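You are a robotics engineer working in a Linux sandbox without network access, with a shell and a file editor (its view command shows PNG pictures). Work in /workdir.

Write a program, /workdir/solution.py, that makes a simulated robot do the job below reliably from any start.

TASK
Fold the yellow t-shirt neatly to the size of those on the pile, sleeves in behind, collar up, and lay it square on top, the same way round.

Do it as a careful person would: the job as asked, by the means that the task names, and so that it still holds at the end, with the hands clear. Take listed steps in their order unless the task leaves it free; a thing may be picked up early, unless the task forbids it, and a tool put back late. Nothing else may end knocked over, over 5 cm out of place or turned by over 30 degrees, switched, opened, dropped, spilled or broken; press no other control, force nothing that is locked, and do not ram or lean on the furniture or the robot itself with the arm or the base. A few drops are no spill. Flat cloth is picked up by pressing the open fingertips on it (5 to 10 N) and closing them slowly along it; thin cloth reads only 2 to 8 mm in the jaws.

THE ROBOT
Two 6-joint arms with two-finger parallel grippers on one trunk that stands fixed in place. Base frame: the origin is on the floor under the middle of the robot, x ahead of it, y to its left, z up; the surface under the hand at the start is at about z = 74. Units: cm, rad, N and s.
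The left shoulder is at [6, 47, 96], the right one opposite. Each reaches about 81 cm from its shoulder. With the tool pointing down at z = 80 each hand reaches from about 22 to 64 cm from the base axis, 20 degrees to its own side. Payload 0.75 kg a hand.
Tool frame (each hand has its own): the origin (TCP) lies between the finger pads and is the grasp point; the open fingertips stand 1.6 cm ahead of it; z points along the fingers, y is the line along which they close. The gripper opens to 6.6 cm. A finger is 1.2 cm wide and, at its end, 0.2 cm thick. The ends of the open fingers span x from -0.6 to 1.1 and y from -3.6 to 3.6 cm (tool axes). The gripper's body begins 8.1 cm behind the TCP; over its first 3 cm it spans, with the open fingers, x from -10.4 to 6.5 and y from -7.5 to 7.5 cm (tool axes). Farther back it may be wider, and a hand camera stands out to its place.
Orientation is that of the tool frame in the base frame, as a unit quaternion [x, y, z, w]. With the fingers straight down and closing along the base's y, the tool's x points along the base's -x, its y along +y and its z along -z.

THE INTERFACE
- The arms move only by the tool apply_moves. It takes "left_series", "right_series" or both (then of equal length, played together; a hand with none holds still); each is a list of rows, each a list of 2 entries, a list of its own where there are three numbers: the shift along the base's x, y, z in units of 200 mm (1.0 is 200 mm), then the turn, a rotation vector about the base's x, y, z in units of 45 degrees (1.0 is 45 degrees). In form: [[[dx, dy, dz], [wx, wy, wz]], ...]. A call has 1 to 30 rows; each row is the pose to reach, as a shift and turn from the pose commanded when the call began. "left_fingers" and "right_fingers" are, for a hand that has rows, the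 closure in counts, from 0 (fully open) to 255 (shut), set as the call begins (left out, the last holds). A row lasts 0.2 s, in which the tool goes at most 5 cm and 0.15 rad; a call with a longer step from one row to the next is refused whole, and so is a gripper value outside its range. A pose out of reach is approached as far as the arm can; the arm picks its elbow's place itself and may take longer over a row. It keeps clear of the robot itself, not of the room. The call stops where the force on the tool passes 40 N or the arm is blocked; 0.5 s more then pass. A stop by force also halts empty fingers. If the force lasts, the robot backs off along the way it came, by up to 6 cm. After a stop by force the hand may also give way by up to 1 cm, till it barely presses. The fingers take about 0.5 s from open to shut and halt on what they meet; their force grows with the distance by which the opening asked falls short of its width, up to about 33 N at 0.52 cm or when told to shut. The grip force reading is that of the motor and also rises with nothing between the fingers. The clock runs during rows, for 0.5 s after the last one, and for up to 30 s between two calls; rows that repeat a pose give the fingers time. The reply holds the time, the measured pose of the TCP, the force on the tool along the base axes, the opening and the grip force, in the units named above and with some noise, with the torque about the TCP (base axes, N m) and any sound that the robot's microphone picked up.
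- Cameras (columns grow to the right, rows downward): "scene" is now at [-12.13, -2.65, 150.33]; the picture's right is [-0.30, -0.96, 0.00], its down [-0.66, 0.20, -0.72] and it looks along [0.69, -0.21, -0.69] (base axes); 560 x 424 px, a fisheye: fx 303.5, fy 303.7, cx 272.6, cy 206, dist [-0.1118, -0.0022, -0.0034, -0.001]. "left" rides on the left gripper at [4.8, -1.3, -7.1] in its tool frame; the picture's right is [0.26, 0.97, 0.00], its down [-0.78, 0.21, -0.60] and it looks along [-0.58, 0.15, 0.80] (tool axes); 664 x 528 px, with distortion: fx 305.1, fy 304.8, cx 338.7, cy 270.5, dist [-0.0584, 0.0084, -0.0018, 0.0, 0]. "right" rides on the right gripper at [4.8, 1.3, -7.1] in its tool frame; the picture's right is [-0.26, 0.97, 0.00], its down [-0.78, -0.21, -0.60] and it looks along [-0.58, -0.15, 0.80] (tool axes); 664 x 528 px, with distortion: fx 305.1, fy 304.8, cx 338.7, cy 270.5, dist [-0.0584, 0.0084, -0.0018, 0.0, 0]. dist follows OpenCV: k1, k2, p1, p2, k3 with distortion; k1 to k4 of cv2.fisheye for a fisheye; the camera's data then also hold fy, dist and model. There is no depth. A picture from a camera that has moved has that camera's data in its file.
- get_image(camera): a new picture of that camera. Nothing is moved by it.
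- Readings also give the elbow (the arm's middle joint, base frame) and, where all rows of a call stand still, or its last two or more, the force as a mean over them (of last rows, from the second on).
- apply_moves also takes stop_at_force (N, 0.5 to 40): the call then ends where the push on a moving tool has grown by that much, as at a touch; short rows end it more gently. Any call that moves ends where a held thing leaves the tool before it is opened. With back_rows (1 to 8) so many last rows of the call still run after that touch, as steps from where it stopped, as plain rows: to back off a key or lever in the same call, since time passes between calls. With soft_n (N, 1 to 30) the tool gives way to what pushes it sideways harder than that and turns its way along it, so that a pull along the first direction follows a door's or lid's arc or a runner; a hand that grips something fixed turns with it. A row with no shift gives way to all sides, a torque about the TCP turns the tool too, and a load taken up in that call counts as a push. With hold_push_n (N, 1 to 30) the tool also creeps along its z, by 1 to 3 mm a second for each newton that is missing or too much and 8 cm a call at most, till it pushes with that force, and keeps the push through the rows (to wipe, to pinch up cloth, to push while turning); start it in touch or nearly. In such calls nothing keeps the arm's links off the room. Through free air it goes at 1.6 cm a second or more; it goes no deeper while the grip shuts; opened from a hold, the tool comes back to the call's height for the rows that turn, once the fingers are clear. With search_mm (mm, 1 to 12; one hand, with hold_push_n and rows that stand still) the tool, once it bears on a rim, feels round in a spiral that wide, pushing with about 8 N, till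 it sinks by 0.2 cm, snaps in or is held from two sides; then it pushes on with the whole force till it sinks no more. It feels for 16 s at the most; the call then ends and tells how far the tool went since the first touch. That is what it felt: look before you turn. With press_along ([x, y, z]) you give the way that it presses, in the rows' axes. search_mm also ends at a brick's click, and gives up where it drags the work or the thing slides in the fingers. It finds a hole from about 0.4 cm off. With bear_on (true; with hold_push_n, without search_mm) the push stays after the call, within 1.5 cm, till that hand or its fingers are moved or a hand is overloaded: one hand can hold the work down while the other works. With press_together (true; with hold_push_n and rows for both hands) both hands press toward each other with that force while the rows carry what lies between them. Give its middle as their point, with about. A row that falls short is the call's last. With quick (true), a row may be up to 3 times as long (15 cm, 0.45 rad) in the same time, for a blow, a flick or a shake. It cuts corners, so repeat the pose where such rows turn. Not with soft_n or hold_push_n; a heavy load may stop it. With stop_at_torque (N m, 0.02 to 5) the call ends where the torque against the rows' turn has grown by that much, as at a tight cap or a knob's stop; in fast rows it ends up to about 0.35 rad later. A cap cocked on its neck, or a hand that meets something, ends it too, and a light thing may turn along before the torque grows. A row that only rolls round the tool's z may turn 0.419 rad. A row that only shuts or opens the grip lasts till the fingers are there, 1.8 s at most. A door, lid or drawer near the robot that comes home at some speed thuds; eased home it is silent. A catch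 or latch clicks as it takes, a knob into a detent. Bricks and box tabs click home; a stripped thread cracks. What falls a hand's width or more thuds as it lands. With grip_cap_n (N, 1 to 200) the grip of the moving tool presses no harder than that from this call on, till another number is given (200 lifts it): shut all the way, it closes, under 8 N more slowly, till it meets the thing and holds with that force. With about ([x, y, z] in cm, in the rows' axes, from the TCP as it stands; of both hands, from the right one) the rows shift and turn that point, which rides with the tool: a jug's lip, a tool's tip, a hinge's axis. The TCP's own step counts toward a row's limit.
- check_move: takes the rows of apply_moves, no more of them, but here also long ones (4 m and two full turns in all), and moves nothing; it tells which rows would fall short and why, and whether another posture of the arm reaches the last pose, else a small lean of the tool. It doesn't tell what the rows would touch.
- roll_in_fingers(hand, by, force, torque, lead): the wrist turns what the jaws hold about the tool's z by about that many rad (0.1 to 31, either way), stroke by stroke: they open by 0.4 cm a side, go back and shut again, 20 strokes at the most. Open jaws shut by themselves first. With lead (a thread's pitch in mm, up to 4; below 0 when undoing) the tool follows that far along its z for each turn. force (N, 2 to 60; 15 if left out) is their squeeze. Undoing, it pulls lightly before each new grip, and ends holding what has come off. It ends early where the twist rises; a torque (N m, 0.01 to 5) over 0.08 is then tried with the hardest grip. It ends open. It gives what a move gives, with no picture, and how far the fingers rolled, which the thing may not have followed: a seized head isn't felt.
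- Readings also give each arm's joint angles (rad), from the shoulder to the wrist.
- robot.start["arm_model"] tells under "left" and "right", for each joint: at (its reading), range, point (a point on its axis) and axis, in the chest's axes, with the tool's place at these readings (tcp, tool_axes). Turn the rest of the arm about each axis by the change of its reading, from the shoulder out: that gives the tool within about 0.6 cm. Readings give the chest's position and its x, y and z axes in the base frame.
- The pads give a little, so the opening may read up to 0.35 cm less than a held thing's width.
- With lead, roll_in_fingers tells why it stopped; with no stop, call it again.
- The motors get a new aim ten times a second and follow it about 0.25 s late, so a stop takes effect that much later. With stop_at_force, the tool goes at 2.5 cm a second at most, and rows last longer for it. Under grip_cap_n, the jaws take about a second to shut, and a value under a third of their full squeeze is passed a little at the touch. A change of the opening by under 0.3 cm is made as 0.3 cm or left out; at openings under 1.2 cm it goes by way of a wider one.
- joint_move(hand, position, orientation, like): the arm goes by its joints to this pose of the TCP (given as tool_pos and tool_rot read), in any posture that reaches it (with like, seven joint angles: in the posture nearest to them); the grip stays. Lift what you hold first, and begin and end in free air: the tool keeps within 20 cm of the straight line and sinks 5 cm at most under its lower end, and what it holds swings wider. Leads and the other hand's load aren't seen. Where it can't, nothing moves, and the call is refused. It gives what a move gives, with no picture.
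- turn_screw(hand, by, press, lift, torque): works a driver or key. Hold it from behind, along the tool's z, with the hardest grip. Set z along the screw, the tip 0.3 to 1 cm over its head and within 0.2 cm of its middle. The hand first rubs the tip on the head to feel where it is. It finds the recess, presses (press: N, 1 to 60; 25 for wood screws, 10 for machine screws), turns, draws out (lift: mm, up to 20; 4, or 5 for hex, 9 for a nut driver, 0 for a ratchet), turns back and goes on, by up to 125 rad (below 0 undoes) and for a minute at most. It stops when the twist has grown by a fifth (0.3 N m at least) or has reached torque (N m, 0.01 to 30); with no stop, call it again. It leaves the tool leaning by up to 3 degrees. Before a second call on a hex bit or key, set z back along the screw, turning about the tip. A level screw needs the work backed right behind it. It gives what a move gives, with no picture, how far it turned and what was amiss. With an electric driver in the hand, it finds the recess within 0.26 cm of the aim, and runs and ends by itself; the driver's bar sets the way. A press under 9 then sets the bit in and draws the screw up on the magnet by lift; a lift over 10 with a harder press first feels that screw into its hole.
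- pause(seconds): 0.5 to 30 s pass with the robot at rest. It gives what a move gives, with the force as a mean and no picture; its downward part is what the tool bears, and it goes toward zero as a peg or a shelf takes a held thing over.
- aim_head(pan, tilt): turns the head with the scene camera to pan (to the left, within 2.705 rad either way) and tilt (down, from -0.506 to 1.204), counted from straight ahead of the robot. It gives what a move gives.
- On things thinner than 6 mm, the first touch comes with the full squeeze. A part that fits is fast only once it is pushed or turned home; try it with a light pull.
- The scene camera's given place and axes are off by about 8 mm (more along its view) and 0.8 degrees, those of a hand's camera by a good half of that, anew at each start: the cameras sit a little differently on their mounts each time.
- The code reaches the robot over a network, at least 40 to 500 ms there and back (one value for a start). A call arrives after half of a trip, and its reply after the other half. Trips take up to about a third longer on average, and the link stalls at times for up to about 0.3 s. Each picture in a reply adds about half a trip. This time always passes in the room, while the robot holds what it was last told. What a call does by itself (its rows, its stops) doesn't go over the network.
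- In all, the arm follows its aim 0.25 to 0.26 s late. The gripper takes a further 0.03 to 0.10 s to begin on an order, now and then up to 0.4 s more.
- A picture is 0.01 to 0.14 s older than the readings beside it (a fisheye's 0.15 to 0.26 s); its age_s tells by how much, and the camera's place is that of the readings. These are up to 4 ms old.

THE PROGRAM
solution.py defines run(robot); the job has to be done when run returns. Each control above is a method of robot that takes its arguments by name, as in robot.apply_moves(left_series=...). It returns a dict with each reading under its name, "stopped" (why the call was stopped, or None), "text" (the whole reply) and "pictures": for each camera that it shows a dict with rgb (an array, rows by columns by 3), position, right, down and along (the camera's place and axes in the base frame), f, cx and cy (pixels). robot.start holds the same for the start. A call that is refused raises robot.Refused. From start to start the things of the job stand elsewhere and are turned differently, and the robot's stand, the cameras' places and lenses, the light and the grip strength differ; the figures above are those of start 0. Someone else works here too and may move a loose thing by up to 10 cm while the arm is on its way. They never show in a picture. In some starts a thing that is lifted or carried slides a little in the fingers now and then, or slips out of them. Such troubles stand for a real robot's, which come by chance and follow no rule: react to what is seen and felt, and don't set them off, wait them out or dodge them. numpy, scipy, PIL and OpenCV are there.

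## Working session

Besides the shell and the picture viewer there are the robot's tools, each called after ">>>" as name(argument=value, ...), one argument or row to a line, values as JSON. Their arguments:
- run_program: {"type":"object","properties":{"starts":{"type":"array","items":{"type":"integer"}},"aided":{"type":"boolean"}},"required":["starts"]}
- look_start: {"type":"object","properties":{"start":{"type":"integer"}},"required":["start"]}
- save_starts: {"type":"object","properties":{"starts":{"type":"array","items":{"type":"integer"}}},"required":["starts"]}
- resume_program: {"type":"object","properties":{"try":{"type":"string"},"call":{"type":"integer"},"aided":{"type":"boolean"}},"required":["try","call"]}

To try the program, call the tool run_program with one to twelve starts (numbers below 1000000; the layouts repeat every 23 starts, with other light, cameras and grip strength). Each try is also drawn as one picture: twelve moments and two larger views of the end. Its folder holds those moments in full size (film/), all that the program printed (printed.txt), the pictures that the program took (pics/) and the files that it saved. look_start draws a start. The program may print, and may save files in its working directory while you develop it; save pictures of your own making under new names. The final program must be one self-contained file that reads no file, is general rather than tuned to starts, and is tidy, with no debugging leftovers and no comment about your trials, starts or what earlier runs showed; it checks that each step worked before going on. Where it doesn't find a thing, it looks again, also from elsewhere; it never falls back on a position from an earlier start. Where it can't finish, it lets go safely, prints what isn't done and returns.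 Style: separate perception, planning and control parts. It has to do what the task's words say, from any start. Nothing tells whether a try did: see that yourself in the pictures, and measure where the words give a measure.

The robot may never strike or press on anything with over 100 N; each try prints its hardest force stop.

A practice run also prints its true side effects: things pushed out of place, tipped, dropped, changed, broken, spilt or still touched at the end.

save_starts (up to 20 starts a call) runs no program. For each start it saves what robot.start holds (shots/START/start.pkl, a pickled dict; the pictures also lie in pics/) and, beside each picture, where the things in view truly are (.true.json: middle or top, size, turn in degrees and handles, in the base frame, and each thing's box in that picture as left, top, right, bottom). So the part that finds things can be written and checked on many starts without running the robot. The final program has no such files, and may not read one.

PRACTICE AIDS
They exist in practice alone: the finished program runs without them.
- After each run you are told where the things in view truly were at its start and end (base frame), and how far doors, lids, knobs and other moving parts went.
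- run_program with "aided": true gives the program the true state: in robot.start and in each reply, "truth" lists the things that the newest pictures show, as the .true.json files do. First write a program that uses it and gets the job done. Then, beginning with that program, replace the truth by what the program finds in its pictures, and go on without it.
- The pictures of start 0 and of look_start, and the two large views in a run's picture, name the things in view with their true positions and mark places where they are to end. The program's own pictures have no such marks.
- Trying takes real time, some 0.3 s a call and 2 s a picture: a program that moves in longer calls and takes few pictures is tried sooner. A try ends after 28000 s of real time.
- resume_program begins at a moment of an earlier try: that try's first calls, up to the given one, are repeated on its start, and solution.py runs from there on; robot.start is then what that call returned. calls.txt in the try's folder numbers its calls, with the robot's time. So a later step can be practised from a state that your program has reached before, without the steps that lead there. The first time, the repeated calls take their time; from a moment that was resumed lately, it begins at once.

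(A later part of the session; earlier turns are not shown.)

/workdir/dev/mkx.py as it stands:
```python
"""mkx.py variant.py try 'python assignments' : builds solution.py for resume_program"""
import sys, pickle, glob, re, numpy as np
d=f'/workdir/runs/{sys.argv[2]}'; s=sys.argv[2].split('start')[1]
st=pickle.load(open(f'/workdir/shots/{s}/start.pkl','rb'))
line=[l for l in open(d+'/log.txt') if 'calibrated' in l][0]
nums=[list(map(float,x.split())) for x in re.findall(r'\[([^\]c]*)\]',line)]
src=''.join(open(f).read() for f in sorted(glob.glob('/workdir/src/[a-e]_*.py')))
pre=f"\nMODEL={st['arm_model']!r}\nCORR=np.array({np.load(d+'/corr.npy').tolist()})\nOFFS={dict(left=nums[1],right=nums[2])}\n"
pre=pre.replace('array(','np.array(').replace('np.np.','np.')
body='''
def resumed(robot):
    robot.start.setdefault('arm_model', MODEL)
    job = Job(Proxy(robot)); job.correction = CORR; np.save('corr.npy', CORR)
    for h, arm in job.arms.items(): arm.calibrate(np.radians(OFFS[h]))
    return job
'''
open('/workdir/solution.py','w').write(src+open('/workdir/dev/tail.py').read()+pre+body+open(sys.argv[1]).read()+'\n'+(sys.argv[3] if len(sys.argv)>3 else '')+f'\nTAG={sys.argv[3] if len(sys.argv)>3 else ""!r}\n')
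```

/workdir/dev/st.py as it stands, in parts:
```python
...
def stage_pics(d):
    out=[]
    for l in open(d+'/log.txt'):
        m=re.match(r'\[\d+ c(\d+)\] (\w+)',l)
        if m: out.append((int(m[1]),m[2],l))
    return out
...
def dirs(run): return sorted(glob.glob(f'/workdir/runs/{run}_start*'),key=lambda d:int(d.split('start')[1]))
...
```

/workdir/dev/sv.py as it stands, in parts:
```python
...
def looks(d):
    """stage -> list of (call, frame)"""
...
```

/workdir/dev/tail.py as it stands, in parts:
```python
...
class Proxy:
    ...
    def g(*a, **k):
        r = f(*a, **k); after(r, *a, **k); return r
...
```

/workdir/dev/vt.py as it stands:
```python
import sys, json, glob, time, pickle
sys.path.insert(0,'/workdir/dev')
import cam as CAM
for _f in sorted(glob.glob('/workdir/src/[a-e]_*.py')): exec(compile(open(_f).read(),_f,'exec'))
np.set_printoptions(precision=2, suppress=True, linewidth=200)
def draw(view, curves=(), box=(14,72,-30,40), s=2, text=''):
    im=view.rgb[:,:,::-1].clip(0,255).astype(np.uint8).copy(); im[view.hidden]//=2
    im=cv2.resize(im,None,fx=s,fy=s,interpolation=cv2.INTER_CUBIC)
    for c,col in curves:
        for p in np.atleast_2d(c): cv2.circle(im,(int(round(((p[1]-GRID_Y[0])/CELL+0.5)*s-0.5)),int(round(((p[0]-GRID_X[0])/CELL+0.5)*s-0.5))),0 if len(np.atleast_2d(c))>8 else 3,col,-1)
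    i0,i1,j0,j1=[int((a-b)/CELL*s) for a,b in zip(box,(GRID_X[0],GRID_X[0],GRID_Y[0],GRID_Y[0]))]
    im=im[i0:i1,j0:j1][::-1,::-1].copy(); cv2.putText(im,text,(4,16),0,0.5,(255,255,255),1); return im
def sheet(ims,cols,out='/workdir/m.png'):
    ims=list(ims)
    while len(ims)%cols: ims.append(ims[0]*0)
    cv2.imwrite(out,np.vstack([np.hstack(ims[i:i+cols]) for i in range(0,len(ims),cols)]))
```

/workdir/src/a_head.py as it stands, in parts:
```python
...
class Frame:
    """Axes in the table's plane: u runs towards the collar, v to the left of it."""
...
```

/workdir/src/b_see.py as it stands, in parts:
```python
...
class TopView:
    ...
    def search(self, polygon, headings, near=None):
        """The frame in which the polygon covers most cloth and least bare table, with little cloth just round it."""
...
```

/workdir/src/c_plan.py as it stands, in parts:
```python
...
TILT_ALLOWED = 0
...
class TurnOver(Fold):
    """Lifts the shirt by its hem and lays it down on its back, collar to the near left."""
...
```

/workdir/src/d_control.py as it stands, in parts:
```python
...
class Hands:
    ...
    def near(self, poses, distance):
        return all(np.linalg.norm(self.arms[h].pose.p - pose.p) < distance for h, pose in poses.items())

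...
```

```bash
cd /workdir/runs/029_start1/pics; python ../../../dev/mont.py 3 520 123_scene.png 124_left.png 125_right.png 127_scene.png 128_left.png 129_right.png 131_scene.png 132_left.png 133_right.png; cat ../../../dev/mont.py
```

```text
import sys, cv2, numpy as np, glob, os
def mont(files, out, cols=3, w=560):
    ims=[]
    for f in files:
        im=cv2.imread(f); h=int(w*0.795)
        s=min(w/im.shape[1],h/im.shape[0]); im=cv2.resize(im,None,fx=s,fy=s,interpolation=cv2.INTER_AREA)
        c=np.zeros((h,w,3),np.uint8); c[:im.shape[0],:im.shape[1]]=im
        cv2.putText(c,os.path.basename(f)[:-4],(5,18),0,0.6,(0,0,255),2); ims.append(c)
    while len(ims)%cols: ims.append(np.zeros_like(ims[0]))
    cv2.imwrite(out,np.vstack([np.hstack(ims[i:i+cols]) for i in range(0,len(ims),cols)]))
if __name__=='__main__':
    mont(sys.argv[3:], '/workdir/m.png', int(sys.argv[1]), int(sys.argv[2]))
```

View /workdir/m.png

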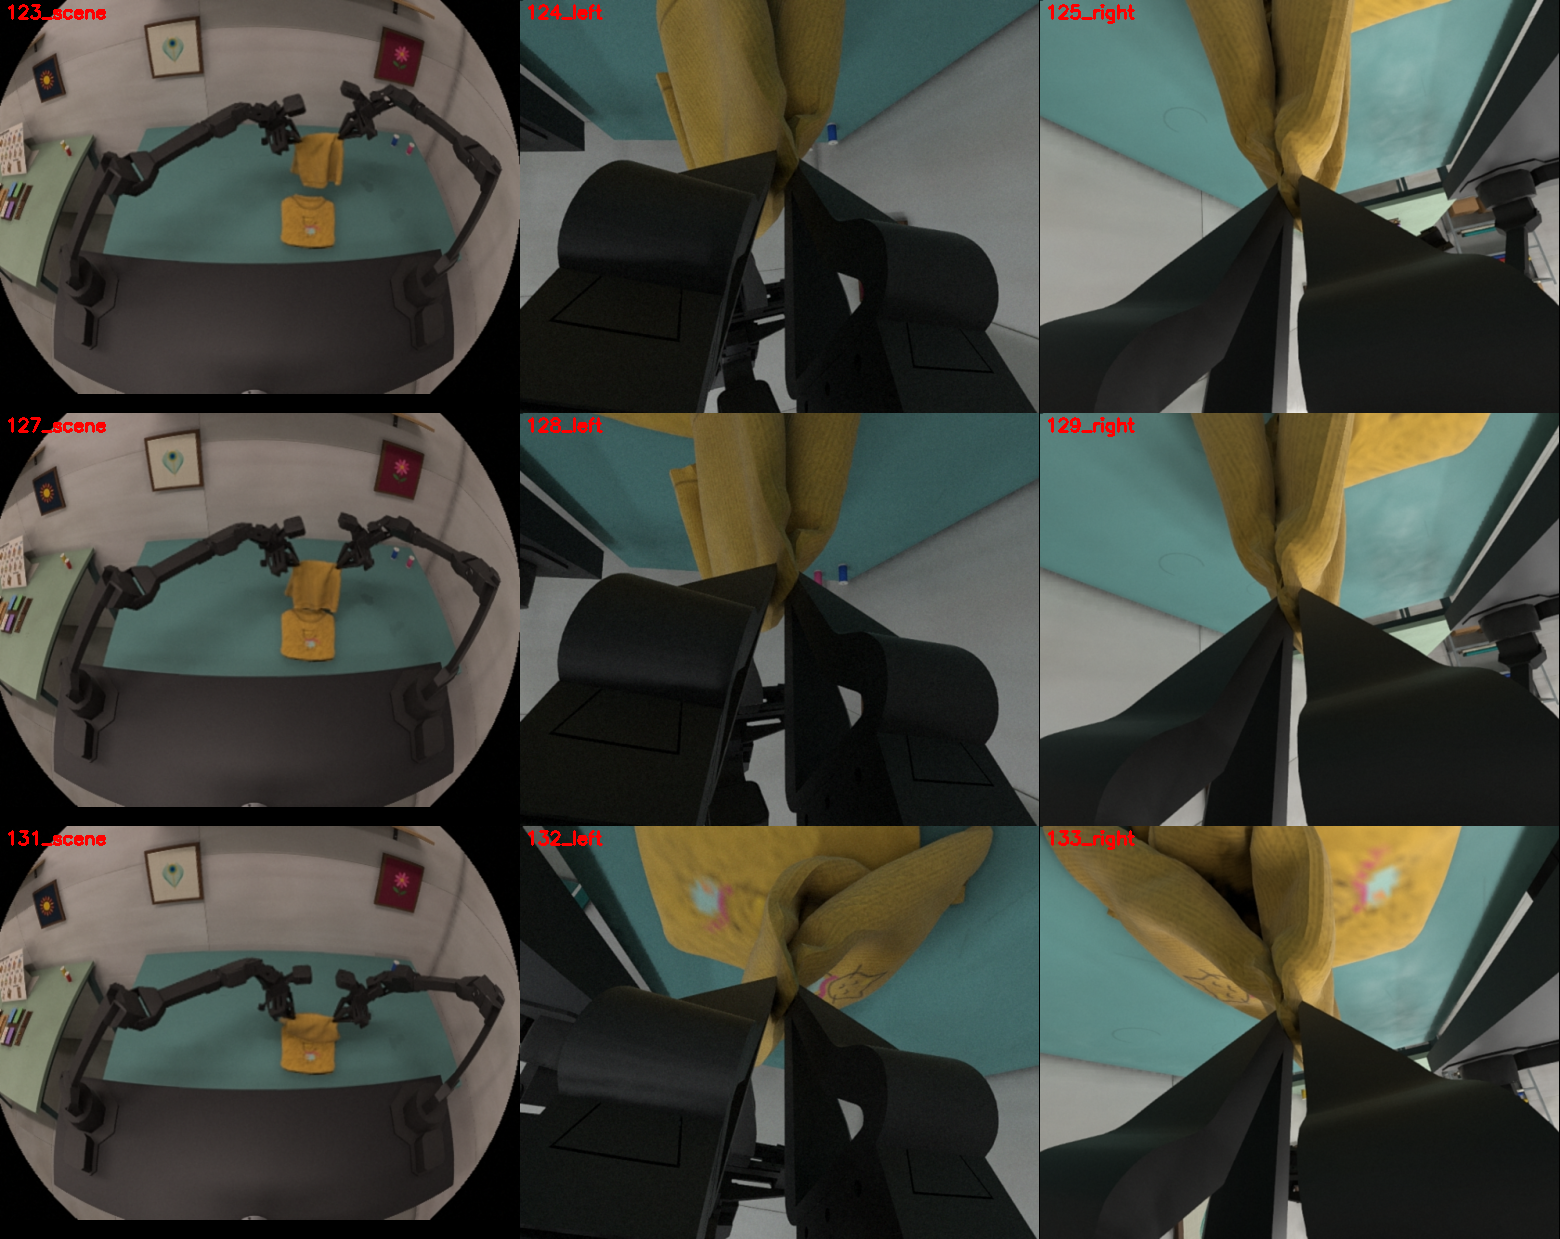

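```bash
cd /workdir/dev; python mkx.py x1.py 028_start1 'OntoPile.ASIDE=3.2; OntoPile.LEAN=44'
```

```text
(no output)
```

>>> resume_program(
  try="028_start1",
  call=86,
  aided=true,
)

```text
start 1: the program ran to its end; ended at 205 s after 15 calls; force stops 0; side effects: hw pile was pushed out of place; picture: runs/030_start1/film.png
truly, at the start (base frame, cm): yellow t-shirt middle [40.6, -6.0, 74.2], its own corners (two of the hem, then the upper outer ends) [[20.1, -21.1, 74.2], [20.1, 9.1, 74.3], [50.7, 17.0, 74.3], [50.7, -29.0, 74.3]], the middle of its top edge [58.6, -6.0, 74.2], 100% lying open; folded yellow t-shirt middle [33.6, -38.9, 77.0], turned -92.0 degrees; folded yellow t-shirt middle [34.1, -39.6, 75.0], turned -95.0 degrees
truly, at the end (base frame, cm): yellow t-shirt middle [34.6, -16.5, 79.5], its own corners (two of the hem, then the upper outer ends) [[42.4, -13.4, 78.4], [36.0, -21.1, 79.0], [40.3, -18.3, 78.1], [40.1, -17.4, 78.8]], the middle of its top edge [45.5, -17.8, 78.0], 30% lying open; folded yellow t-shirt middle [35.5, -16.7, 77.0], turned -96.0 degrees; folded yellow t-shirt middle [35.9, -17.5, 75.0], turned -98.0 degrees
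```

```bash
cd /workdir/dev; python mkx.py x1.py 028_start1 'OntoPile.ASIDE=6.2'
```

```text
(no output)
```

>>> resume_program(
  try="028_start1",
  call=86,
  aided=true,
)

```text
start 1: the program ran to its end; ended at 333 s after 95 calls; force stops 8, the hardest at 56 N; side effects: hw pile was pushed out of place; picture: runs/031_start1/film.png
truly, at the start (base frame, cm): yellow t-shirt middle [40.6, -6.0, 74.2], its own corners (two of the hem, then the upper outer ends) [[20.1, -21.1, 74.2], [20.1, 9.1, 74.3], [50.7, 17.0, 74.3], [50.7, -29.0, 74.3]], the middle of its top edge [58.6, -6.0, 74.2], 100% lying open; folded yellow t-shirt middle [33.6, -38.9, 77.0], turned -92.0 degrees; folded yellow t-shirt middle [34.1, -39.6, 75.0], turned -95.0 degrees
truly, at the end (base frame, cm): yellow t-shirt middle [47.7, 10.7, 75.2], its own corners (two of the hem, then the upper outer ends) [[28.3, 6.6, 74.2], [36.0, 1.0, 74.2], [56.8, 12.8, 74.1], [53.8, 11.7, 75.6]], the middle of its top edge [60.3, 18.1, 74.2], 42% lying open; folded yellow t-shirt middle [35.7, -16.8, 77.0], turned -97.0 degrees; folded yellow t-shirt middle [36.2, -17.5, 75.0], turned -98.0 degrees
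```

```bash
cd /workdir; for d in $(ls -d runs/* | tail -2); do echo $d; grep -vE "shirt|collar|pile \(" $d/log.txt | cut -c1-250; done
```

```text
runs/030_start1
[0 c0] OntoPile.ASIDE=3.2; OntoPile.LEAN=44
[184 c6] pinch l [42.4 14.1 75. ] e[0. 0. 0.] y-79 l45 w0.53 | r [43.3  8.6 74.8] e[0. 0. 0.] y100 l44 w0.53
[195 c9] laid l [ 28.8 -12.5  80.2] e[ 0.6  0.2 -0.2] y-96 l44 w0.53 | r [ 27.7 -19.3  82.1] e[ 0.2 -0.1  1.7] y84 l44 w0.5
[202 c13] outline [-10.7  -9.5] [10.6 10.6]
[202 c13] packet neck [10.1 -0. ] centre [-0.9  0.1] corners [ -9.    7.4 -10.3  -6.2   8.8  -8.8   8.   10.1] hem [ 6.5  4.   1.  -4.3] top 82.2 pile moved [0.  0.1 0.1]
runs/031_start1
[0 c0] OntoPile.ASIDE=6.2
[186 c8] spread ['right']
[192 c12] STOP stopped in row 2 (right hand): the force on the tool passed its limit at 40 N (the readings are from after the stop); the commanded pose is now the me l [42.1 17.1 74.7] e[ 0.  -0.1  0. ] y-79 l35 w0.59 | r [44.1  4.8 74.4] e[0. 0. 0.]
[194 c13] spread ['right']
[199 c16] pinch l [42.1 17.1 74.7] e[ 0.  -0.1  0. ] y-79 l35 w0.36 | r [44.2  4.2 74.3] e[0. 0. 0.] y101 l36 w0.0
[203 c19] spread ('left', 'right')
[219 c27] spread ['right']
[225 c31] STOP stopped in row 2 (right hand): the force on the tool passed its limit at 40 N (the readings are from after the stop); the commanded pose is now the me l [40.8 16.5 74.8] e[ 0. -0.  0.] y-75 l35 w0.56 | r [43.9  4.4 74.4] e[0. 0. 0.] y1
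[227 c32] spread ['right']
[232 c35] pinch l [40.8 16.5 74.8] e[ 0.1 -0.   0.1] y-75 l35 w0.53 | r [44.   4.1 74.4] e[0. 0. 0.] y105 l35 w0.0
[236 c38] spread ('left', 'right')
[250 c45] STOP stopped in row 2 (left hand): the force on the tool passed its limit at 56 N (the readings are from after the stop); the commanded pose is now the mea l [44.3 18.  74.8] e[0. 0. 0.] y-73 l36 w4.0 | r [48.3  7.1 74.6] e[0. 0. 0.] y87 l4
[251 c46] spread ['left']
[257 c50] STOP stopped in row 2 (left hand): the force on the tool passed its limit at 55 N (the readings are from after the stop); the commanded pose is now the mea l [43.5 18.2 74.8] e[0. 0. 0.] y-72 l35 w3.19 | r [48.4  7.2 74.6] e[0.1 0.1 0.1] y8
[258 c51] spread ['left']
[264 c54] pinch l [44.5 19.4 74.5] e[0. 0. 0.] y-72 l35 w0.0 | r [48.4  7.2 74.7] e[0.1 0.1 0.1] y88 l42 w0.5
[268 c57] spread ('left', 'right')
[282 c64] STOP stopped in row 2 (left hand): the force on the tool passed its limit at 53 N (the readings are from after the stop); the commanded pose is now the mea l [44.4 17.3 74.8] e[0. 0. 0.] y-73 l35 w2.13 | r [49.1  6.5 74.6] e[0. 0. 0.] y86 l
[283 c65] spread ['left', 'right']
[290 c69] STOP stopped in row 2 (left hand): the force on the tool passed its limit at 50 N (the readings are from after the stop); the commanded pose is now the mea l [43.9 17.9 74.8] e[0. 0. 0.] y-73 l35 w2.13 | r [49.2  6.  74.7] e[0. 0. 0.] y87 l
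[291 c70] spread ['left', 'right']
[296 c73] pinch l [44.9 19.3 74.5] e[0. 0. 0.] y-72 l35 w0.0 | r [48.9  5.7 74.7] e[0. 0. 0.] y88 l42 w0.2
[300 c76] spread ('left', 'right')
[315 c83] STOP stopped in row 2 (left hand): the force on the tool passed its limit at 42 N (the readings are from after the stop); the commanded pose is now the mea l [39.8 14.2 74.8] e[0. 0. 0.] y-65 l35 w4.34 | r [45.6  4.5 74.7] e[-0.  0.  0.] y1
[316 c84] spread ['left']
[323 c88] STOP stopped in row 2 (left hand): the force on the tool passed its limit at 48 N (the readings are from after the stop); the commanded pose is now the mea l [39.1 14.8 74.8] e[0. 0. 0.] y-65 l36 w2.94 | r [45.6  4.4 74.8] e[-0.   0.   0.2]
[324 c89] spread ['left']
[330 c92] pinch l [40.1 16.2 74.5] e[0. 0. 0.] y-64 l35 w0.0 | r [45.6  4.5 74.8] e[0.  0.1 0.1] y101 l36 w0.48
[333 c95] spread ('left', 'right')
[333 c95] Traceback (most recent call last):
  File "solution.py", line 1104, in run
    job.lay_on_pile(11)
    ~~~~~~~~~~~~~~~^^^^
  File "solution.py", line 923, in lay_on_pile
    self.fold((heading - 90, heading + 90), plan)
    ~~~~~~~~~^^^^^^^^^^^^^^^^^^^^^^^^^^^^^^^^^^^^
  File "solution.py", line 888, in fold
    raise Trouble('the cloth could not be pinched up')
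<run_path>.Trouble: the cloth could not be pinched up
```

```bash
cd /workdir/dev; cat > an8.py <<'EOF'
from sv import *
num=lambda s:np.array(list(map(float,s.split())))
for r in sys.argv[1:]:
  for d in dirs(r):
    L=stage_pics(d); lk=looks(d)
    if 4 not in lk: continue
    c=lk[3][0][0]; ls=[l for cc,k,l in L if cc==c]
    sh=[l for l in ls if '] shirt' in l][0]; co=[l for l in ls if '] collar' in l][0]
    ne=num(re.search(r'neck err \[(.*?)\]',co)[1]); hem=num(re.search(r'hem \[(.*?)\]',sh)[1]); top=float(re.search(r'top ([\d.]+)',sh)[1])
    pk=[l for cc,k,l in L if k=='packet'][0]; g=lambda k:num(re.search(k+r' \[(.*?)\]',pk)[1])
    C=g('corners').reshape(4,2); far=C[C[:,0]>0]; near=C[C[:,0]<0]; far=far[np.argsort(-far[:,1])]; near=near[np.argsort(-near[:,1])]
    pe=num(re.search(r'true \[(.*?)\]',[l for l in ls if '] pile' in l][0])[1])
    print(d.split('start')[1].rjust(4),'strip neck',ne,'hem',hem,'top',top,'| pile err',pe,'| neck',g('neck'),'far',far[:,1],'mid %.1f w %.1f'%(far[:,1].mean(),-np.diff(far[:,1])[0]),'near u',near[:,0],'mid %.1f w %.1f'%(near[:,1].mean(),-np.diff(near[:,1])[0]),'hem',g('hem'))
EOF
python an8.py 028
```

```text
   1 strip neck [0.6 0.7] hem [-37.9   2.  -36.7  -1.7] top 76.7 | pile err [ 0.2  0.  -1. ] | neck [10.2  1.5] far [10.6 -7.5] mid 1.5 w 18.1 near u [ -9.2 -10.1] mid 0.1 w 14.4 hem [ 7.4  4.4  4.3 -6.6]
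   5 strip neck [-0.1 -1. ] hem [-38.4   0.8 -37.7  -0.3] top 76.9 | pile err [ 0.  -0.2 -0.4] | neck [9.9 1. ] far [10.6 -8.3] mid 1.1 w 18.9 near u [-8.8 -8.6] mid 0.1 w 17.2 hem [ 7.1  2.8  6.3 -7.1]
   7 strip neck [0.1 0.2] hem [-37.2  -0.1 -37.    1.1] top 76.4 | pile err [-0.  -0.3 -1.1] | neck [10.2  0.8] far [ 9.8 -8.6] mid 0.6 w 18.4 near u [-9.  -9.8] mid 0.7 w 12.2 hem [ 7.5  2.6  5.1 -1.3]
   8 strip neck [0.3 0.4] hem [-37.2   3.3 -36.5  -2.5] top 77.1 | pile err [-0.1  0.4 -1.2] | neck [10.5  1.9] far [10.9 -7.9] mid 1.5 w 18.8 near u [-6.9 -8.2] mid 0.3 w 14.6 hem [ 8.1 -0.1  5.5 -6.2]
   9 strip neck [ 0.3 -0.5] hem [-39.1   4.7 -38.3  -3.1] top 76.9 | pile err [ 0.4 -0.4  0.8] | neck [10.3  2. ] far [10.2 -9.1] mid 0.5 w 19.3 near u [-9.4 -9.6] mid 0.5 w 14.5 hem [ 7.3  4.5  4.7 -6.4]
  11 strip neck [ 0.1 -0.4] hem [-37.9   0.8 -38.1  -0.9] top 76.5 | pile err [ 0.  -0.1 -1.5] | neck [10.2 -1.1] far [  8.7 -10.4] mid -0.9 w 19.1 near u [-8.4 -9.3] mid 0.1 w 15.3 hem [ 7.1  5.9  6.1 -3.5]
  14 strip neck [0.7 0.4] hem [-35.6   2.1 -37.6  -2.2] top 76.6 | pile err [ 0.2 -0.4 -0.4] | neck [10.4 -0.2] far [  8.2 -10.2] mid -1.0 w 18.4 near u [-9.  -9.8] mid 0.4 w 12.9 hem [ 4.6  1.4  3.8 -4.6]
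  21 strip neck [ 0.2 -0.8] hem [-38.1   4.8 -37.4  -6.5] top 77.3 | pile err [-0.1 -0.3 -0.9] | neck [10.3  0.3] far [ 10.  -10.1] mid -0.0 w 20.1 near u [-10.   -8.7] mid 0.8 w 15.5 hem [ 4.2  7.6  6.3 -4.5]
  22 strip neck [-0.2  0.5] hem [-35.7   2.  -36.3  -1.8] top 76.9 | pile err [ 0.4  0.  -0.3] | neck [9.9 2.3] far [11.9 -8.2] mid 1.9 w 20.1 near u [-10.   -9.8] mid -0.2 w 14.5 hem [ 6.2  1.5  5.2 -4.2]
  44 strip neck [ 0.3 -0.4] hem [-37.7   1.7 -36.9  -4.7] top 77.0 | pile err [ 0.3 -0.3 -0.6] | neck [9.6 0.3] far [10.5 -8.9] mid 0.8 w 19.4 near u [-9.2 -8.9] mid 0.1 w 15.8 hem [ 5.5  3.   5.3 -3.2]
  67 strip neck [-0.4 -0.4] hem [-37.2   3.9 -35.4 -12.5] top 78.0 | pile err [-0.2 -0.2  0.3] | neck [4.2 0.6] far [  5.4 -11.4] mid -3.0 w 16.8 near u [-9.  -8.9] mid 0.3 w 15.7 hem [10.2  4.6  8.3 -9.7]
  90 strip neck [ 0.5 -1.2] hem [-37.5   2.1 -36.7  -2.4] top 77.4 | pile err [ 0.2 -0.3  0. ] | neck [10.3 -0.3] far [10.2 -9. ] mid 0.6 w 19.2 near u [ -9.7 -10.7] mid 1.1 w 15.7 hem [ 1.   9.5  0.2 -1.2]
```

```bash
cd /workdir/dev; python sv.py 028 4 1 5.5; cp ../m.png ../m1.png; python sv.py 028 6 2 5; grep -h "collar\|shirt (" ../runs/028_start67/log.txt | tail -4 | cut -c1-160
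```

```text
[155 c71] shirt (64.6,15.5,9) neck err [-3.3 -0.8] top 78.0 hem [-37.2   3.9 -35.4 -12.5]
[155 c71] collar (61.8,14.6,7) neck err [-0.4 -0.4]
[193 c91] shirt (66.4,14.8,7) neck err [-6.5  0. ] top 78.0 hem [-36.8   4.8 -35.3 -12.8]
[193 c91] collar (66.6,14.8,7) neck err [-6.7  0. ]
```

View /workdir/m1.png

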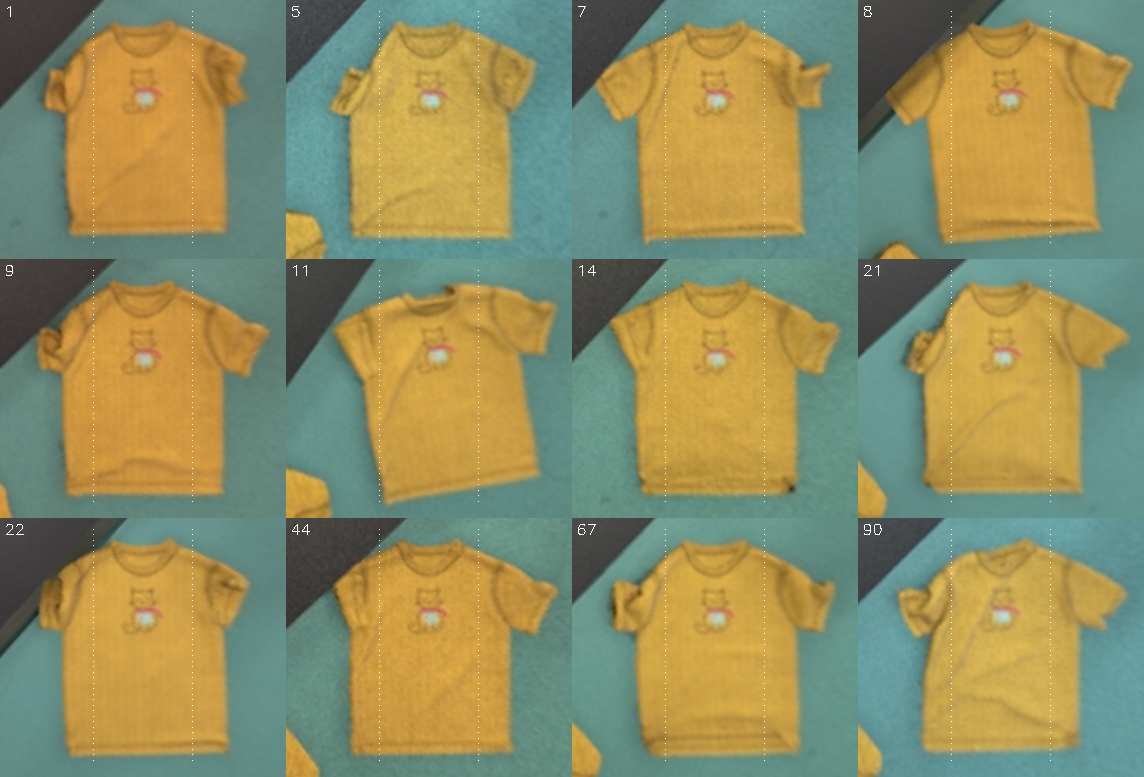

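View /workdir/m.png

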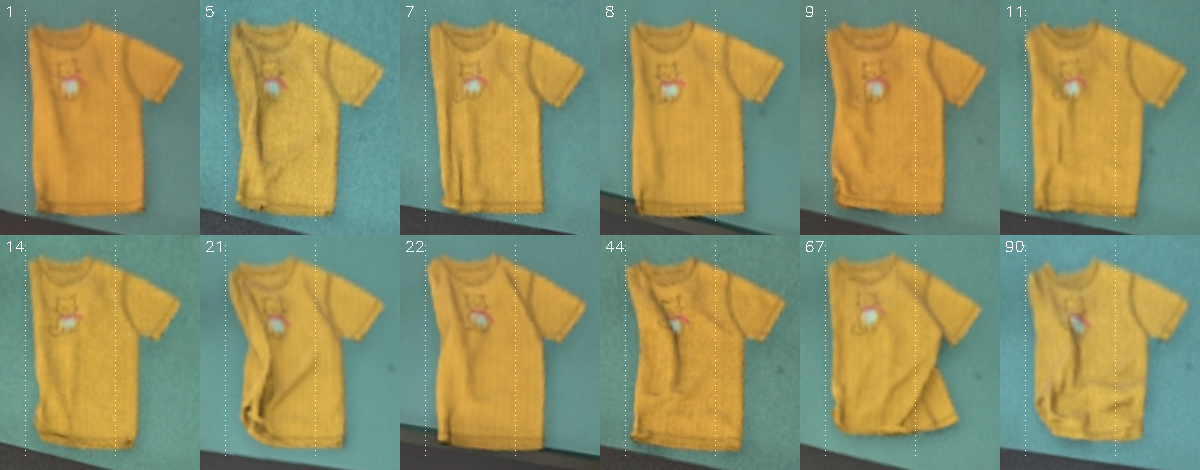

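```bash
cd /workdir; grep -E "push|shoved|pile \(|laid|pinch" runs/028_start8/log.txt | sed -n '8,200p' | cut -c1-175
```

```text
[97 c47] pile (49.7,-26.2,7) true [0.1 0.5 0.1] true [ 0.8  0.1 -2.9]
[97 c47] push way -90 len 22.0 drift -6 turn 18 aside -0.5 lean 26 side [9.3 0. ]
[114 c56] shoved [ 48.3 -31.   76.4] -71 aim [ 47.9 -31.7  74.9]
[116 c58] pile (53.5,-40.2,21) true [-0.1  0.8 -1.2] true [0.3 2.8 3.8]
[116 c58] push way 90 len 24.1 drift 12 turn -18 aside -0.5 lean 26 side [9.7 0. ]
[135 c68] shoved [ 48.7 -35.8  75.7] 99 aim [ 48.5 -35.8  74.9]
[137 c70] pile (49.1,-27.0,9) true [ 0.   0.3 -1.8] true [0.7 0.4 2.2]
[137 c70] push way -90 len 16.7 drift -7 turn 17 aside -0.8 lean 26 side [10.5 -2.1]
[154 c79] shoved [ 46.6 -27.7  76.3] -72 aim [ 46.2 -28.1  74.9]
[156 c81] pile (51.2,-36.9,14) true [-0.1  0.7 -1.4] true [0.7 2.1 5.6]
[156 c81] push way 90 len 19.1 drift 11 turn -14 aside -0.5 lean 26 side [8.6 0.5]
[174 c90] shoved [ 48.1 -34.   75.9] 96 aim [ 48.1 -33.9  74.9]
[176 c92] pile (48.1,-25.4,6) true [-0.   0.4 -1.9] true [1.1 0.4 2.1]
[176 c92] push way -90 len 19.7 drift -6 turn 13 aside -0.3 lean 26 side [10.1  3.5]
[193 c101] shoved [ 46.3 -28.3  75.8] -72 aim [ 46.3 -28.5  74.9]
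[196 c103] pile (49.0,-37.9,12) true [-0.1  0.5 -1. ] true [1.  1.1 1. ]
[196 c103] push way 90 len 20.3 drift 6 turn -8 aside -0.3 lean 26 side [8.6 0.4]
[213 c112] shoved [ 46.7 -33.8  75.7] 97 aim [ 46.8 -33.7  74.9]
[215 c114] pile (46.4,-25.2,9) true [-0.1  0.3 -0.7] true [1.2 0.4 0.3]
[215 c114] push way 90 len 6.4 drift 6 turn -8 aside 1.3 lean 26 side [ 8.6 -1.5]
[226 c121] shoved [ 44.7 -27.6  76.3] 89 aim [ 44.1 -27.5  74.9]
[228 c123] pile (45.8,-19.0,1) true [-0.1  0.4 -1.1] true [ 1.1 -0.   2.9]
[230 c125] pile (45.8,-19.0,1) true [-0.1  0.4 -1.2] true [ 1.1 -0.   2.8]
[239 c129] pinch l [40.8 15.4 75.1] e[0. 0. 0.] y-73 l35 w0.62 | r [43.6  6.2 75.5] e[0. 0. 0.] y102 l35 w0.62
[251 c132] laid l [ 38.9 -13.9  80.1] e[ 0.9  0.2 -0.3] y-89 l35 w0.51 | r [ 38.5 -23.9  81.5] e[0.3 0.3 1.1] y91 l35 w0.51
[260 c137] push way -90 len 6.8 drift 0 turn 2 aside -0.6 lean 10 side [9.3 0. ]
[272 c144] shoved [ 45.1 -16.5  75.8] -87 aim [ 44.9 -16.5  74.9]
[275 c146] pile (43.5,-27.1,-9) true [-2.7  0.6  2.9] true [-1.1  0.6  5.9]
[275 c146] push way 0 len 6.9 drift 5 turn 13 aside -4.1 lean 26 side [10.5  0. ]
[287 c153] shoved [ 40.  -31.6  75.3] 4 aim [ 40.2 -31.6  74.9]
[289 c155] pile (52.1,-26.3,-1) true [-1.8  0.6  5.1] true [-1.6  0.3  4.1]
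[289 c155] push way -90 len 8.6 drift -4 turn 4 aside -0.2 lean 6 side [10.8 10. ]
[302 c162] shoved [ 51.3 -21.   75.6] -78 aim [ 51.2 -21.1  74.9]
[304 c164] pile (51.1,-32.5,-6) true [-2.   0.9  6.2] true [-1.7  1.4  7.2]
[304 c164] push way 90 len 7.1 drift 8 turn 10 aside -3.8 lean 26 side [9.7 0. ]
[317 c170] shoved [ 55.2 -37.8  77.5] 91 aim [ 54.6 -37.6  74.9]
[320 c172] pile (51.2,-30.0,-1) true [-1.9  1.   7.9] true [-1.6  0.6  4.9]
[320 c172] push way 90 len 4.7 drift 9 turn 5 aside -3.2 lean 26 side [8.5 2. ]
[330 c178] shoved [ 54.  -34.1  76. ] 96 aim [ 54.2 -33.7  74.9]
[332 c180] pile (50.9,-26.1,2) true [-2.   1.   7.9] true [-1.7  0.6  4.9]
[334 c182] pile (50.9,-26.1,2) true [-2.  1.  8.] true [-1.7  0.6  5. ]
```

```bash
cd /workdir; for s in 7 11; do grep -E "push|pile \(" runs/028_start$s/log.txt | cut -c1-120 | sed 's/ true \[[^]]*\]$//'; echo; done; cat dev/t3.py
```

```text
[33 c23] pile (29.1,-31.0,1) true [-0.2  0.  -0.7]
[117 c57] pile (29.1,-31.0,1) true [-0.2  0.  -0.6]
[117 c57] push way -90 len 10.1 drift 6 turn -2 aside -0.7 lean 26 side [9.3 0. ]
[136 c67] pile (29.9,-36.6,-0) true [-0.2 -0.1  0.5]
[136 c67] push way 90 len 20.5 drift -12 turn -5 aside 2.4 lean 26 side [9.7 0. ]
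[156 c78] pile (31.1,-24.3,1) true [-0.2 -0.1 -1. ]
[156 c78] push way -90 len 12.3 drift 5 turn -5 aside 0.0 lean 26 side [8.5 0.1]
[174 c88] pile (31.9,-31.8,-2) true [-0.2 -0.2 -0.5]
[174 c88] push way 90 len 15.4 drift -11 turn -3 aside 2.1 lean 26 side [ 8.8 -5.2]
[194 c99] pile (33.6,-22.3,-4) true [-0.1 -0.1 -1.9]
[194 c99] push way 90 len 13.5 drift -4 turn 5 aside 0.0 lean 26 side [ 8.8 -4.7]
[208 c108] pile (34.5,-13.4,-1) true [-0.1 -0.  -1.8]
[208 c108] push way -90 len 5.1 drift 11 turn 6 aside -3.8 lean 6 side [ 8.8 -1.3]
[227 c118] pile (35.0,-18.5,3) true [-0.  -0.3 -1. ]
[234 c121] pile (35.0,-18.5,3) true [-0.  -0.3 -1.1]
[263 c133] push way 180 len 6.4 drift 0 turn 0 aside -0.0 lean 26 side [9.8 0. ]
[284 c143] pile (28.9,-18.7,3) true [-0.2 -0.1  1.2]
[284 c143] push way -90 len 11.7 drift 0 turn 0 aside -0.0 lean 26 side [9.3 0. ]
[305 c153] pile (29.4,-25.2,1) true [-0.2 -0.1  2.5]
[305 c153] push way -90 len 5.2 drift 0 turn 0 aside -0.0 lean 26 side [8.7 1.4]
[319 c162] pile (29.5,-29.9,1) true [-0.2 -0.   2.5]
[321 c164] pile (29.5,-29.9,0) true [-0.2  0.   2.5]

[32 c23] pile (31.4,-25.9,12) true [-0.2 -0.1 -0.3]
[119 c62] pile (31.4,-25.9,12) true [-0.2 -0.1 -0.3]
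[119 c62] push way -90 len 12.5 drift 3 turn -7 aside 0.6 lean 26 side [9.3 0. ]
[136 c72] pile (33.2,-32.7,9) true [-0.2 -0.4 -0.8]
[136 c72] push way 90 len 16.0 drift -11 turn -14 aside 3.2 lean 26 side [9.7 0. ]
[155 c83] pile (32.8,-22.9,7) true [-0.2 -0.2  0.2]
[155 c83] push way -90 len 11.8 drift 2 turn -5 aside 0.4 lean 26 side [ 8.5 -1.5]
[172 c93] pile (33.8,-29.9,3) true [-0.2 -0.2 -0.7]
[172 c93] push way 90 len 13.1 drift -7 turn -8 aside 2.1 lean 26 side [ 8.9 -7. ]
[190 c103] pile (34.9,-21.4,-4) true [-0.1 -0.2 -1.8]
[190 c103] push way 90 len 4.5 drift -5 turn -1 aside 1.1 lean 26 side [ 9.  -5.2]
[201 c111] pile (35.4,-17.1,-5) true [ 0.  -0.1 -1.6]
[203 c113] pile (35.4,-17.1,-6) true [ 0.  -0.1 -1.5]
[231 c125] push way 180 len 5.2 drift -0 turn 4 aside -1.2 lean 26 side [9.8 0. ]
[251 c135] pile (30.1,-16.6,-5) true [-0.   0.1 -0.3]
[251 c135] push way 90 len 7.4 drift -0 turn 6 aside -1.3 lean 26 side [9.7 0. ]
[265 c143] pile (30.1,-12.6,2) true [ 0.   0.1 -1. ]
[265 c143] push way -90 len 13.0 drift -0 turn 7 aside -1.0 lean 18 side [9.3 0. ]
[283 c153] pile (31.0,-20.5,6) true [0.  0.1 1.5]
[283 c153] push way -90 len 6.0 drift -0 turn 4 aside -1.1 lean 26 side [8.8 1.5]
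[297 c162] pile (31.8,-26.9,11) true [-0.   0.9 -0.9]
[298 c164] pile (31.8,-26.9,11) true [-0.   0.9 -0.9]

from vt import *
C=pickle.load(open('calib.pkl','rb'))
st=pickle.load(open('/workdir/shots/0/start.pkl','rb')); arm=Arm('right',st)
print(arm.pose.p,arm.pose.yaw,arm.pose.lean,(arm.pose.rotation*Rot.from_quat(st['right_tool_rot']).inv()).magnitude())
p=Pose([30,0,80],70,(20,-30)); q=Pose.of_tool(p.tcp,p.rotation); print(q.p,q.yaw,q.lean,p.along,p.rotation.apply([0,0,1]))
D={0: 10.7, 90: 9.3, 180: 9.8, -90: 9.3}
for s in range(23):
    T=C[s][1]; tp=max(T[1:],key=lambda t:t['centre'][2]); home=Frame(tp['centre'][:2],tp['yaw']+90); pile=home; out=f'{s} {home.origin} {home.heading:.0f}: '
    t0=time.time(); n=0
    for goal,slack in ((Frame((35.5,-17),3),np.array([4,1.5,12])),(home,np.array([.6,.6,2.5]))):
        for k in range(6):
            if np.linalg.norm(shortfall(pile,goal,slack))<0.3: break
            push=plan_push(arm,pile,goal,0.5*slack,D); n+=1
            if push is None: out+='NONE '; break
            out+=f'[{push.way} {push.length:.0f} d{push.drift:.0f} t{push.bend*push.length:.0f}] '; pile=push.pile_after(push.length)
        out+=f'-> {goal.offset(pile).round(1)} | '
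    print(out,round((time.time()-t0)/n,2))
```

```bash
cd /workdir/dev; cat > g1.py <<'EOF'
def variant(v):
    first, last = [((25.7, 26.5, -41), (54.5, -1.5, -45)), ((29, 26.5, -48), (53.5, -4, -51)), ((27.3, 26.5, -45), (53.8, -2.8, -48))][v]
    TurnOver.FIRST, TurnOver.LAST = Frame(first[:2], first[2]), Frame(last[:2], last[2])
    return dict(TILT_ALLOWED=12)
EOF
for v in 0 1 2; do python dry.py g1.py $v 0 | grep -E "flip|A t|grips" | sed -n '2,4p' | cut -c1-260; done
```

```text
  flip t=33 cpu=0.3 ljoint:2,1 lmount:6.6 lreach:1.1 llean:-65 lq5:34 rjoint:17,4 rmount:6.6 rreach:0.9 rlean:-65 rq5:34
    grips [(array([26.9, 14.4]), -40, array([ 6., -5.])), (array([50. , -5.3]), 140, array([6., 7.]))]
  A t=61 cpu=0.3 ljoint:10,1 lmount:1.3 lreach:0.9 llean:-61 lq5:28 rjoint:4,1 rmount:2.6 rreach:0.9 rlean:-33 rq5:53
  flip t=34 cpu=0.3 ljoint:0,1 lmount:6.6 lreach:1.1 llean:-65 lq5:24 rjoint:18,4 rmount:6.6 rreach:0.9 rlean:-65 rq5:34
    grips [(array([27.7, 14.7]), -46, array([ 6., -6.])), (array([48.6, -7.3]), 134, array([2., 2.]))]
  A t=62 cpu=0.3 ljoint:8,1 lmount:1.8 lreach:0.9 llean:-61 lq5:28 rjoint:4,1 rmount:2.6 rreach:0.9 rlean:-33 rq5:53
  flip t=34 cpu=0.3 ljoint:1,1 lmount:6.6 lreach:1.1 llean:-65 lq5:30 rjoint:17,4 rmount:6.6 rreach:0.9 rlean:-65 rq5:34
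    grips [(array([27. , 14.5]), -43, array([ 6., -6.])), (array([49.1, -6.4]), 137, array([4., 4.]))]
  A t=62 cpu=0.3 ljoint:9,1 lmount:1.3 lreach:0.9 llean:-61 lq5:28 rjoint:4,1 rmount:2.6 rreach:0.9 rlean:-33 rq5:53
```

```bash
cd /workdir; for s in 21 44 67 1 9 11 7 8 90 22 14 5; do echo -n "$s "; grep laid runs/028_start$s/log.txt | tail -1 | cut -c1-170; done; for k in 4 3 2; do echo stage -$k; for s in 21 44 67 1 9 11 7 8 90 22 14 5; do grep laid runs/028_start$s/log.txt | tail -$k | head -1 | grep -oE "e\[[^]]*\]|w[0-9.]+" | tr '\n' ' '; echo; done | paste - - ; done
```

```text
21 [144 c77] laid l [ 28.7 -11.6  79.3] e[ 0.3  0.1 -1. ] y-90 l34 w0.76 | r [ 28.1 -21.7  81.3] e[-0.3  0.3  1. ] y90 l35 w0.67
44 [176 c77] laid l [ 28.3 -11.   79.5] e[ 0.4  0.3 -0.8] y-90 l34 w0.5 | r [ 28.  -21.5  81.9] e[0.2 0.  1.5] y90 l35 w0.68
67 [234 c108] laid l [30.5 -9.8 79.6] e[ 0.1  0.4 -0.7] y-98 l34 w0.5 | r [ 28.8 -21.8  81.5] e[0.2 0.1 1.1] y82 l35 w0.46
1 [194 c94] laid l [ 28.9 -10.8  80.1] e[ 0.6  0.1 -0.2] y-96 l35 w0.53 | r [ 27.3 -21.1  82. ] e[-0.  -0.1  1.7] y84 l35 w0.5
9 [202 c98] laid l [ 33.2 -12.8  79.6] e[ 0.6  0.3 -0.7] y-94 l34 w0.56 | r [ 32.3 -23.   82.1] e[0.4 0.3 1.8] y86 l35 w0.44
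11 [222 c120] laid l [ 28.7 -11.   79.9] e[ 0.5  0.2 -0.5] y-96 l35 w0.62 | r [ 27.5 -21.4  82.1] e[ 0.3 -0.   1.7] y85 l35 w0.5
7 [253 c128] laid l [ 27.6 -13.5  79.5] e[ 0.5  0.3 -0.8] y-86 l35 w0.49 | r [ 28.  -23.6  82.3] e[0.4 0.4 2. ] y93 l36 w0.44
8 [251 c132] laid l [ 38.9 -13.9  80.1] e[ 0.9  0.2 -0.3] y-89 l35 w0.51 | r [ 38.5 -23.9  81.5] e[0.3 0.3 1.1] y91 l35 w0.51
90 [180 c93] laid l [ 28.6 -10.8  79.3] e[ 0.2  0.4 -1.1] y-94 l34 w0.64 | r [ 27.9 -21.1  82. ] e[0.3 0.2 1.7] y86 l36 w0.78
22 [190 c89] laid l [ 32.5 -11.6  79.5] e[ 0.5  0.3 -0.8] y-87 l34 w0.66 | r [ 32.8 -22.   81.9] e[0.3 0.1 1.5] y93 l35 w0.51
14 [166 c90] laid l [ 30.9 -13.4  79.7] e[ 0.4  0.3 -0.6] y-88 l35 w0.47 | r [ 31.  -24.2  82. ] e[-0.   0.3  1.7] y92 l36 w0.43
5 [224 c105] laid l [ 31.4 -12.2  79.7] e[ 0.6  0.3 -0.6] y-84 l34 w0.51 | r [ 31.8 -22.4  81.6] e[0.  0.2 1.3] y95 l36 w0.44
stage -4
e[-0.3  0.1 -1.2] w0.21 e[-0.5 -0.3 -0.4] w0.28 	e[-0.4  0.1 -1.3] w0.19 e[-0.7 -0.3 -0.5] w0.28 
e[-0.2  0.2 -1.1] w0.24 e[-0.5 -0.2 -0.4] w0.3 	e[-0.6 -0.1 -0.8] w0.2 e[-0.4 -0.3 -0.9] w0.25 
e[-0.3  0.  -1.4] w0.2 e[-0.3  0.  -0.2] w0.2 	e[-0.2  0.2 -1.4] w0.19 e[-0.4  0.2  0.4] w0.25 
e[-0.5 -0.2 -0.8] w0.18 e[-0.1  0.  -0.3] w0.21 	e[-0.2  0.1 -0.9] w0.23 e[-0.3 -0.   0.3] w0.23 
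e[-0.5  0.2 -1.5] w0.22 e[-0.4 -0.2 -0.5] w0.29 	e[-0.3 -0.3  0.2] w0.23 e[-0.3 -0.2 -0.8] w0.23 
e[-0.3 -0.2 -1. ] w0.25 e[-0.2 -0.   0.1] w0.25 	e[-0.4  0.1 -1.3] w0.31 e[-0.3  0.2  0.1] w0.31 
stage -3
e[-0.5 -0.2 -0.9] w0.35 e[ 0.2 -0.   1. ] w0.37 	e[-0.5 -0.1 -0.9] w0.4 e[ 0.3 -0.2  0.5] w0.31 
e[-0.5 -0.2 -0.8] w0.44 e[ 0.5 -0.5  0.8] w0.28 	e[-0.3 -0.1 -0.9] w0.45 e[ 0.1 -0.1  0.5] w0.31 
e[0. 0. 0.] w0.36 e[0. 0. 0.] w0.28 	e[-0.3 -0.3 -0.6] w0.31 e[0.4 0.2 0.7] w0.28 
e[-0.4 -0.4 -0.8] w0.34 e[ 0.4 -0.1  0.7] w0.26 	e[-0.4 -0.4 -0.6] w0.31 e[ 0.1 -0.4  0.2] w0.31 
e[-0.5  0.  -1. ] w0.34 e[ 0.3 -0.3  0.8] w0.28 	e[-0.3 -0.5 -0.7] w0.35 e[ 0.2 -0.4  0.4] w0.35 
e[-0.2 -0.1 -0.8] w0.32 e[ 0.2 -0.3  0.6] w0.4 	e[-0.3 -0.2 -0.8] w0.31 e[ 0.2 -0.6  0.3] w0.27 
stage -2
e[-0.  -0.1  0.6] w0.51 e[0.3 0.1 0.1] w0.37 	e[-0.3  0.2  0.5] w0.43 e[0.1 0.3 0.4] w0.31 
e[-0.2  0.   0.5] w0.4 e[0.1 0.2 0.2] w0.48 	e[-0.2  0.2  0.4] w0.31 e[0.  0.4 0.2] w0.48 
e[-0.2  0.   0.4] w0.48 e[0.3 0.3 0.3] w0.36 	e[-0.2 -0.1  0.4] w0.37 e[0.1 0.  0.3] w0.43 
e[-0.1 -0.2  0.7] w0.39 e[0.  0.  0.2] w0.39 	e[-0.1  0.4  0.3] w0.43 e[-0.1  0.2  0.2] w0.47 
e[-0.1 -0.1  0.7] w0.36 e[ 0.1 -0.   0.1] w0.35 	e[-0.   0.1  0.7] w0.43 e[0.2 0.1 0.3] w0.35 
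e[-0.1 -0.3  0.4] w0.47 e[ 0.  -0.   0.1] w0.43 	e[-0.1  0.1  0.5] w0.37 e[0.2 0.3 0.5] w0.37 
```

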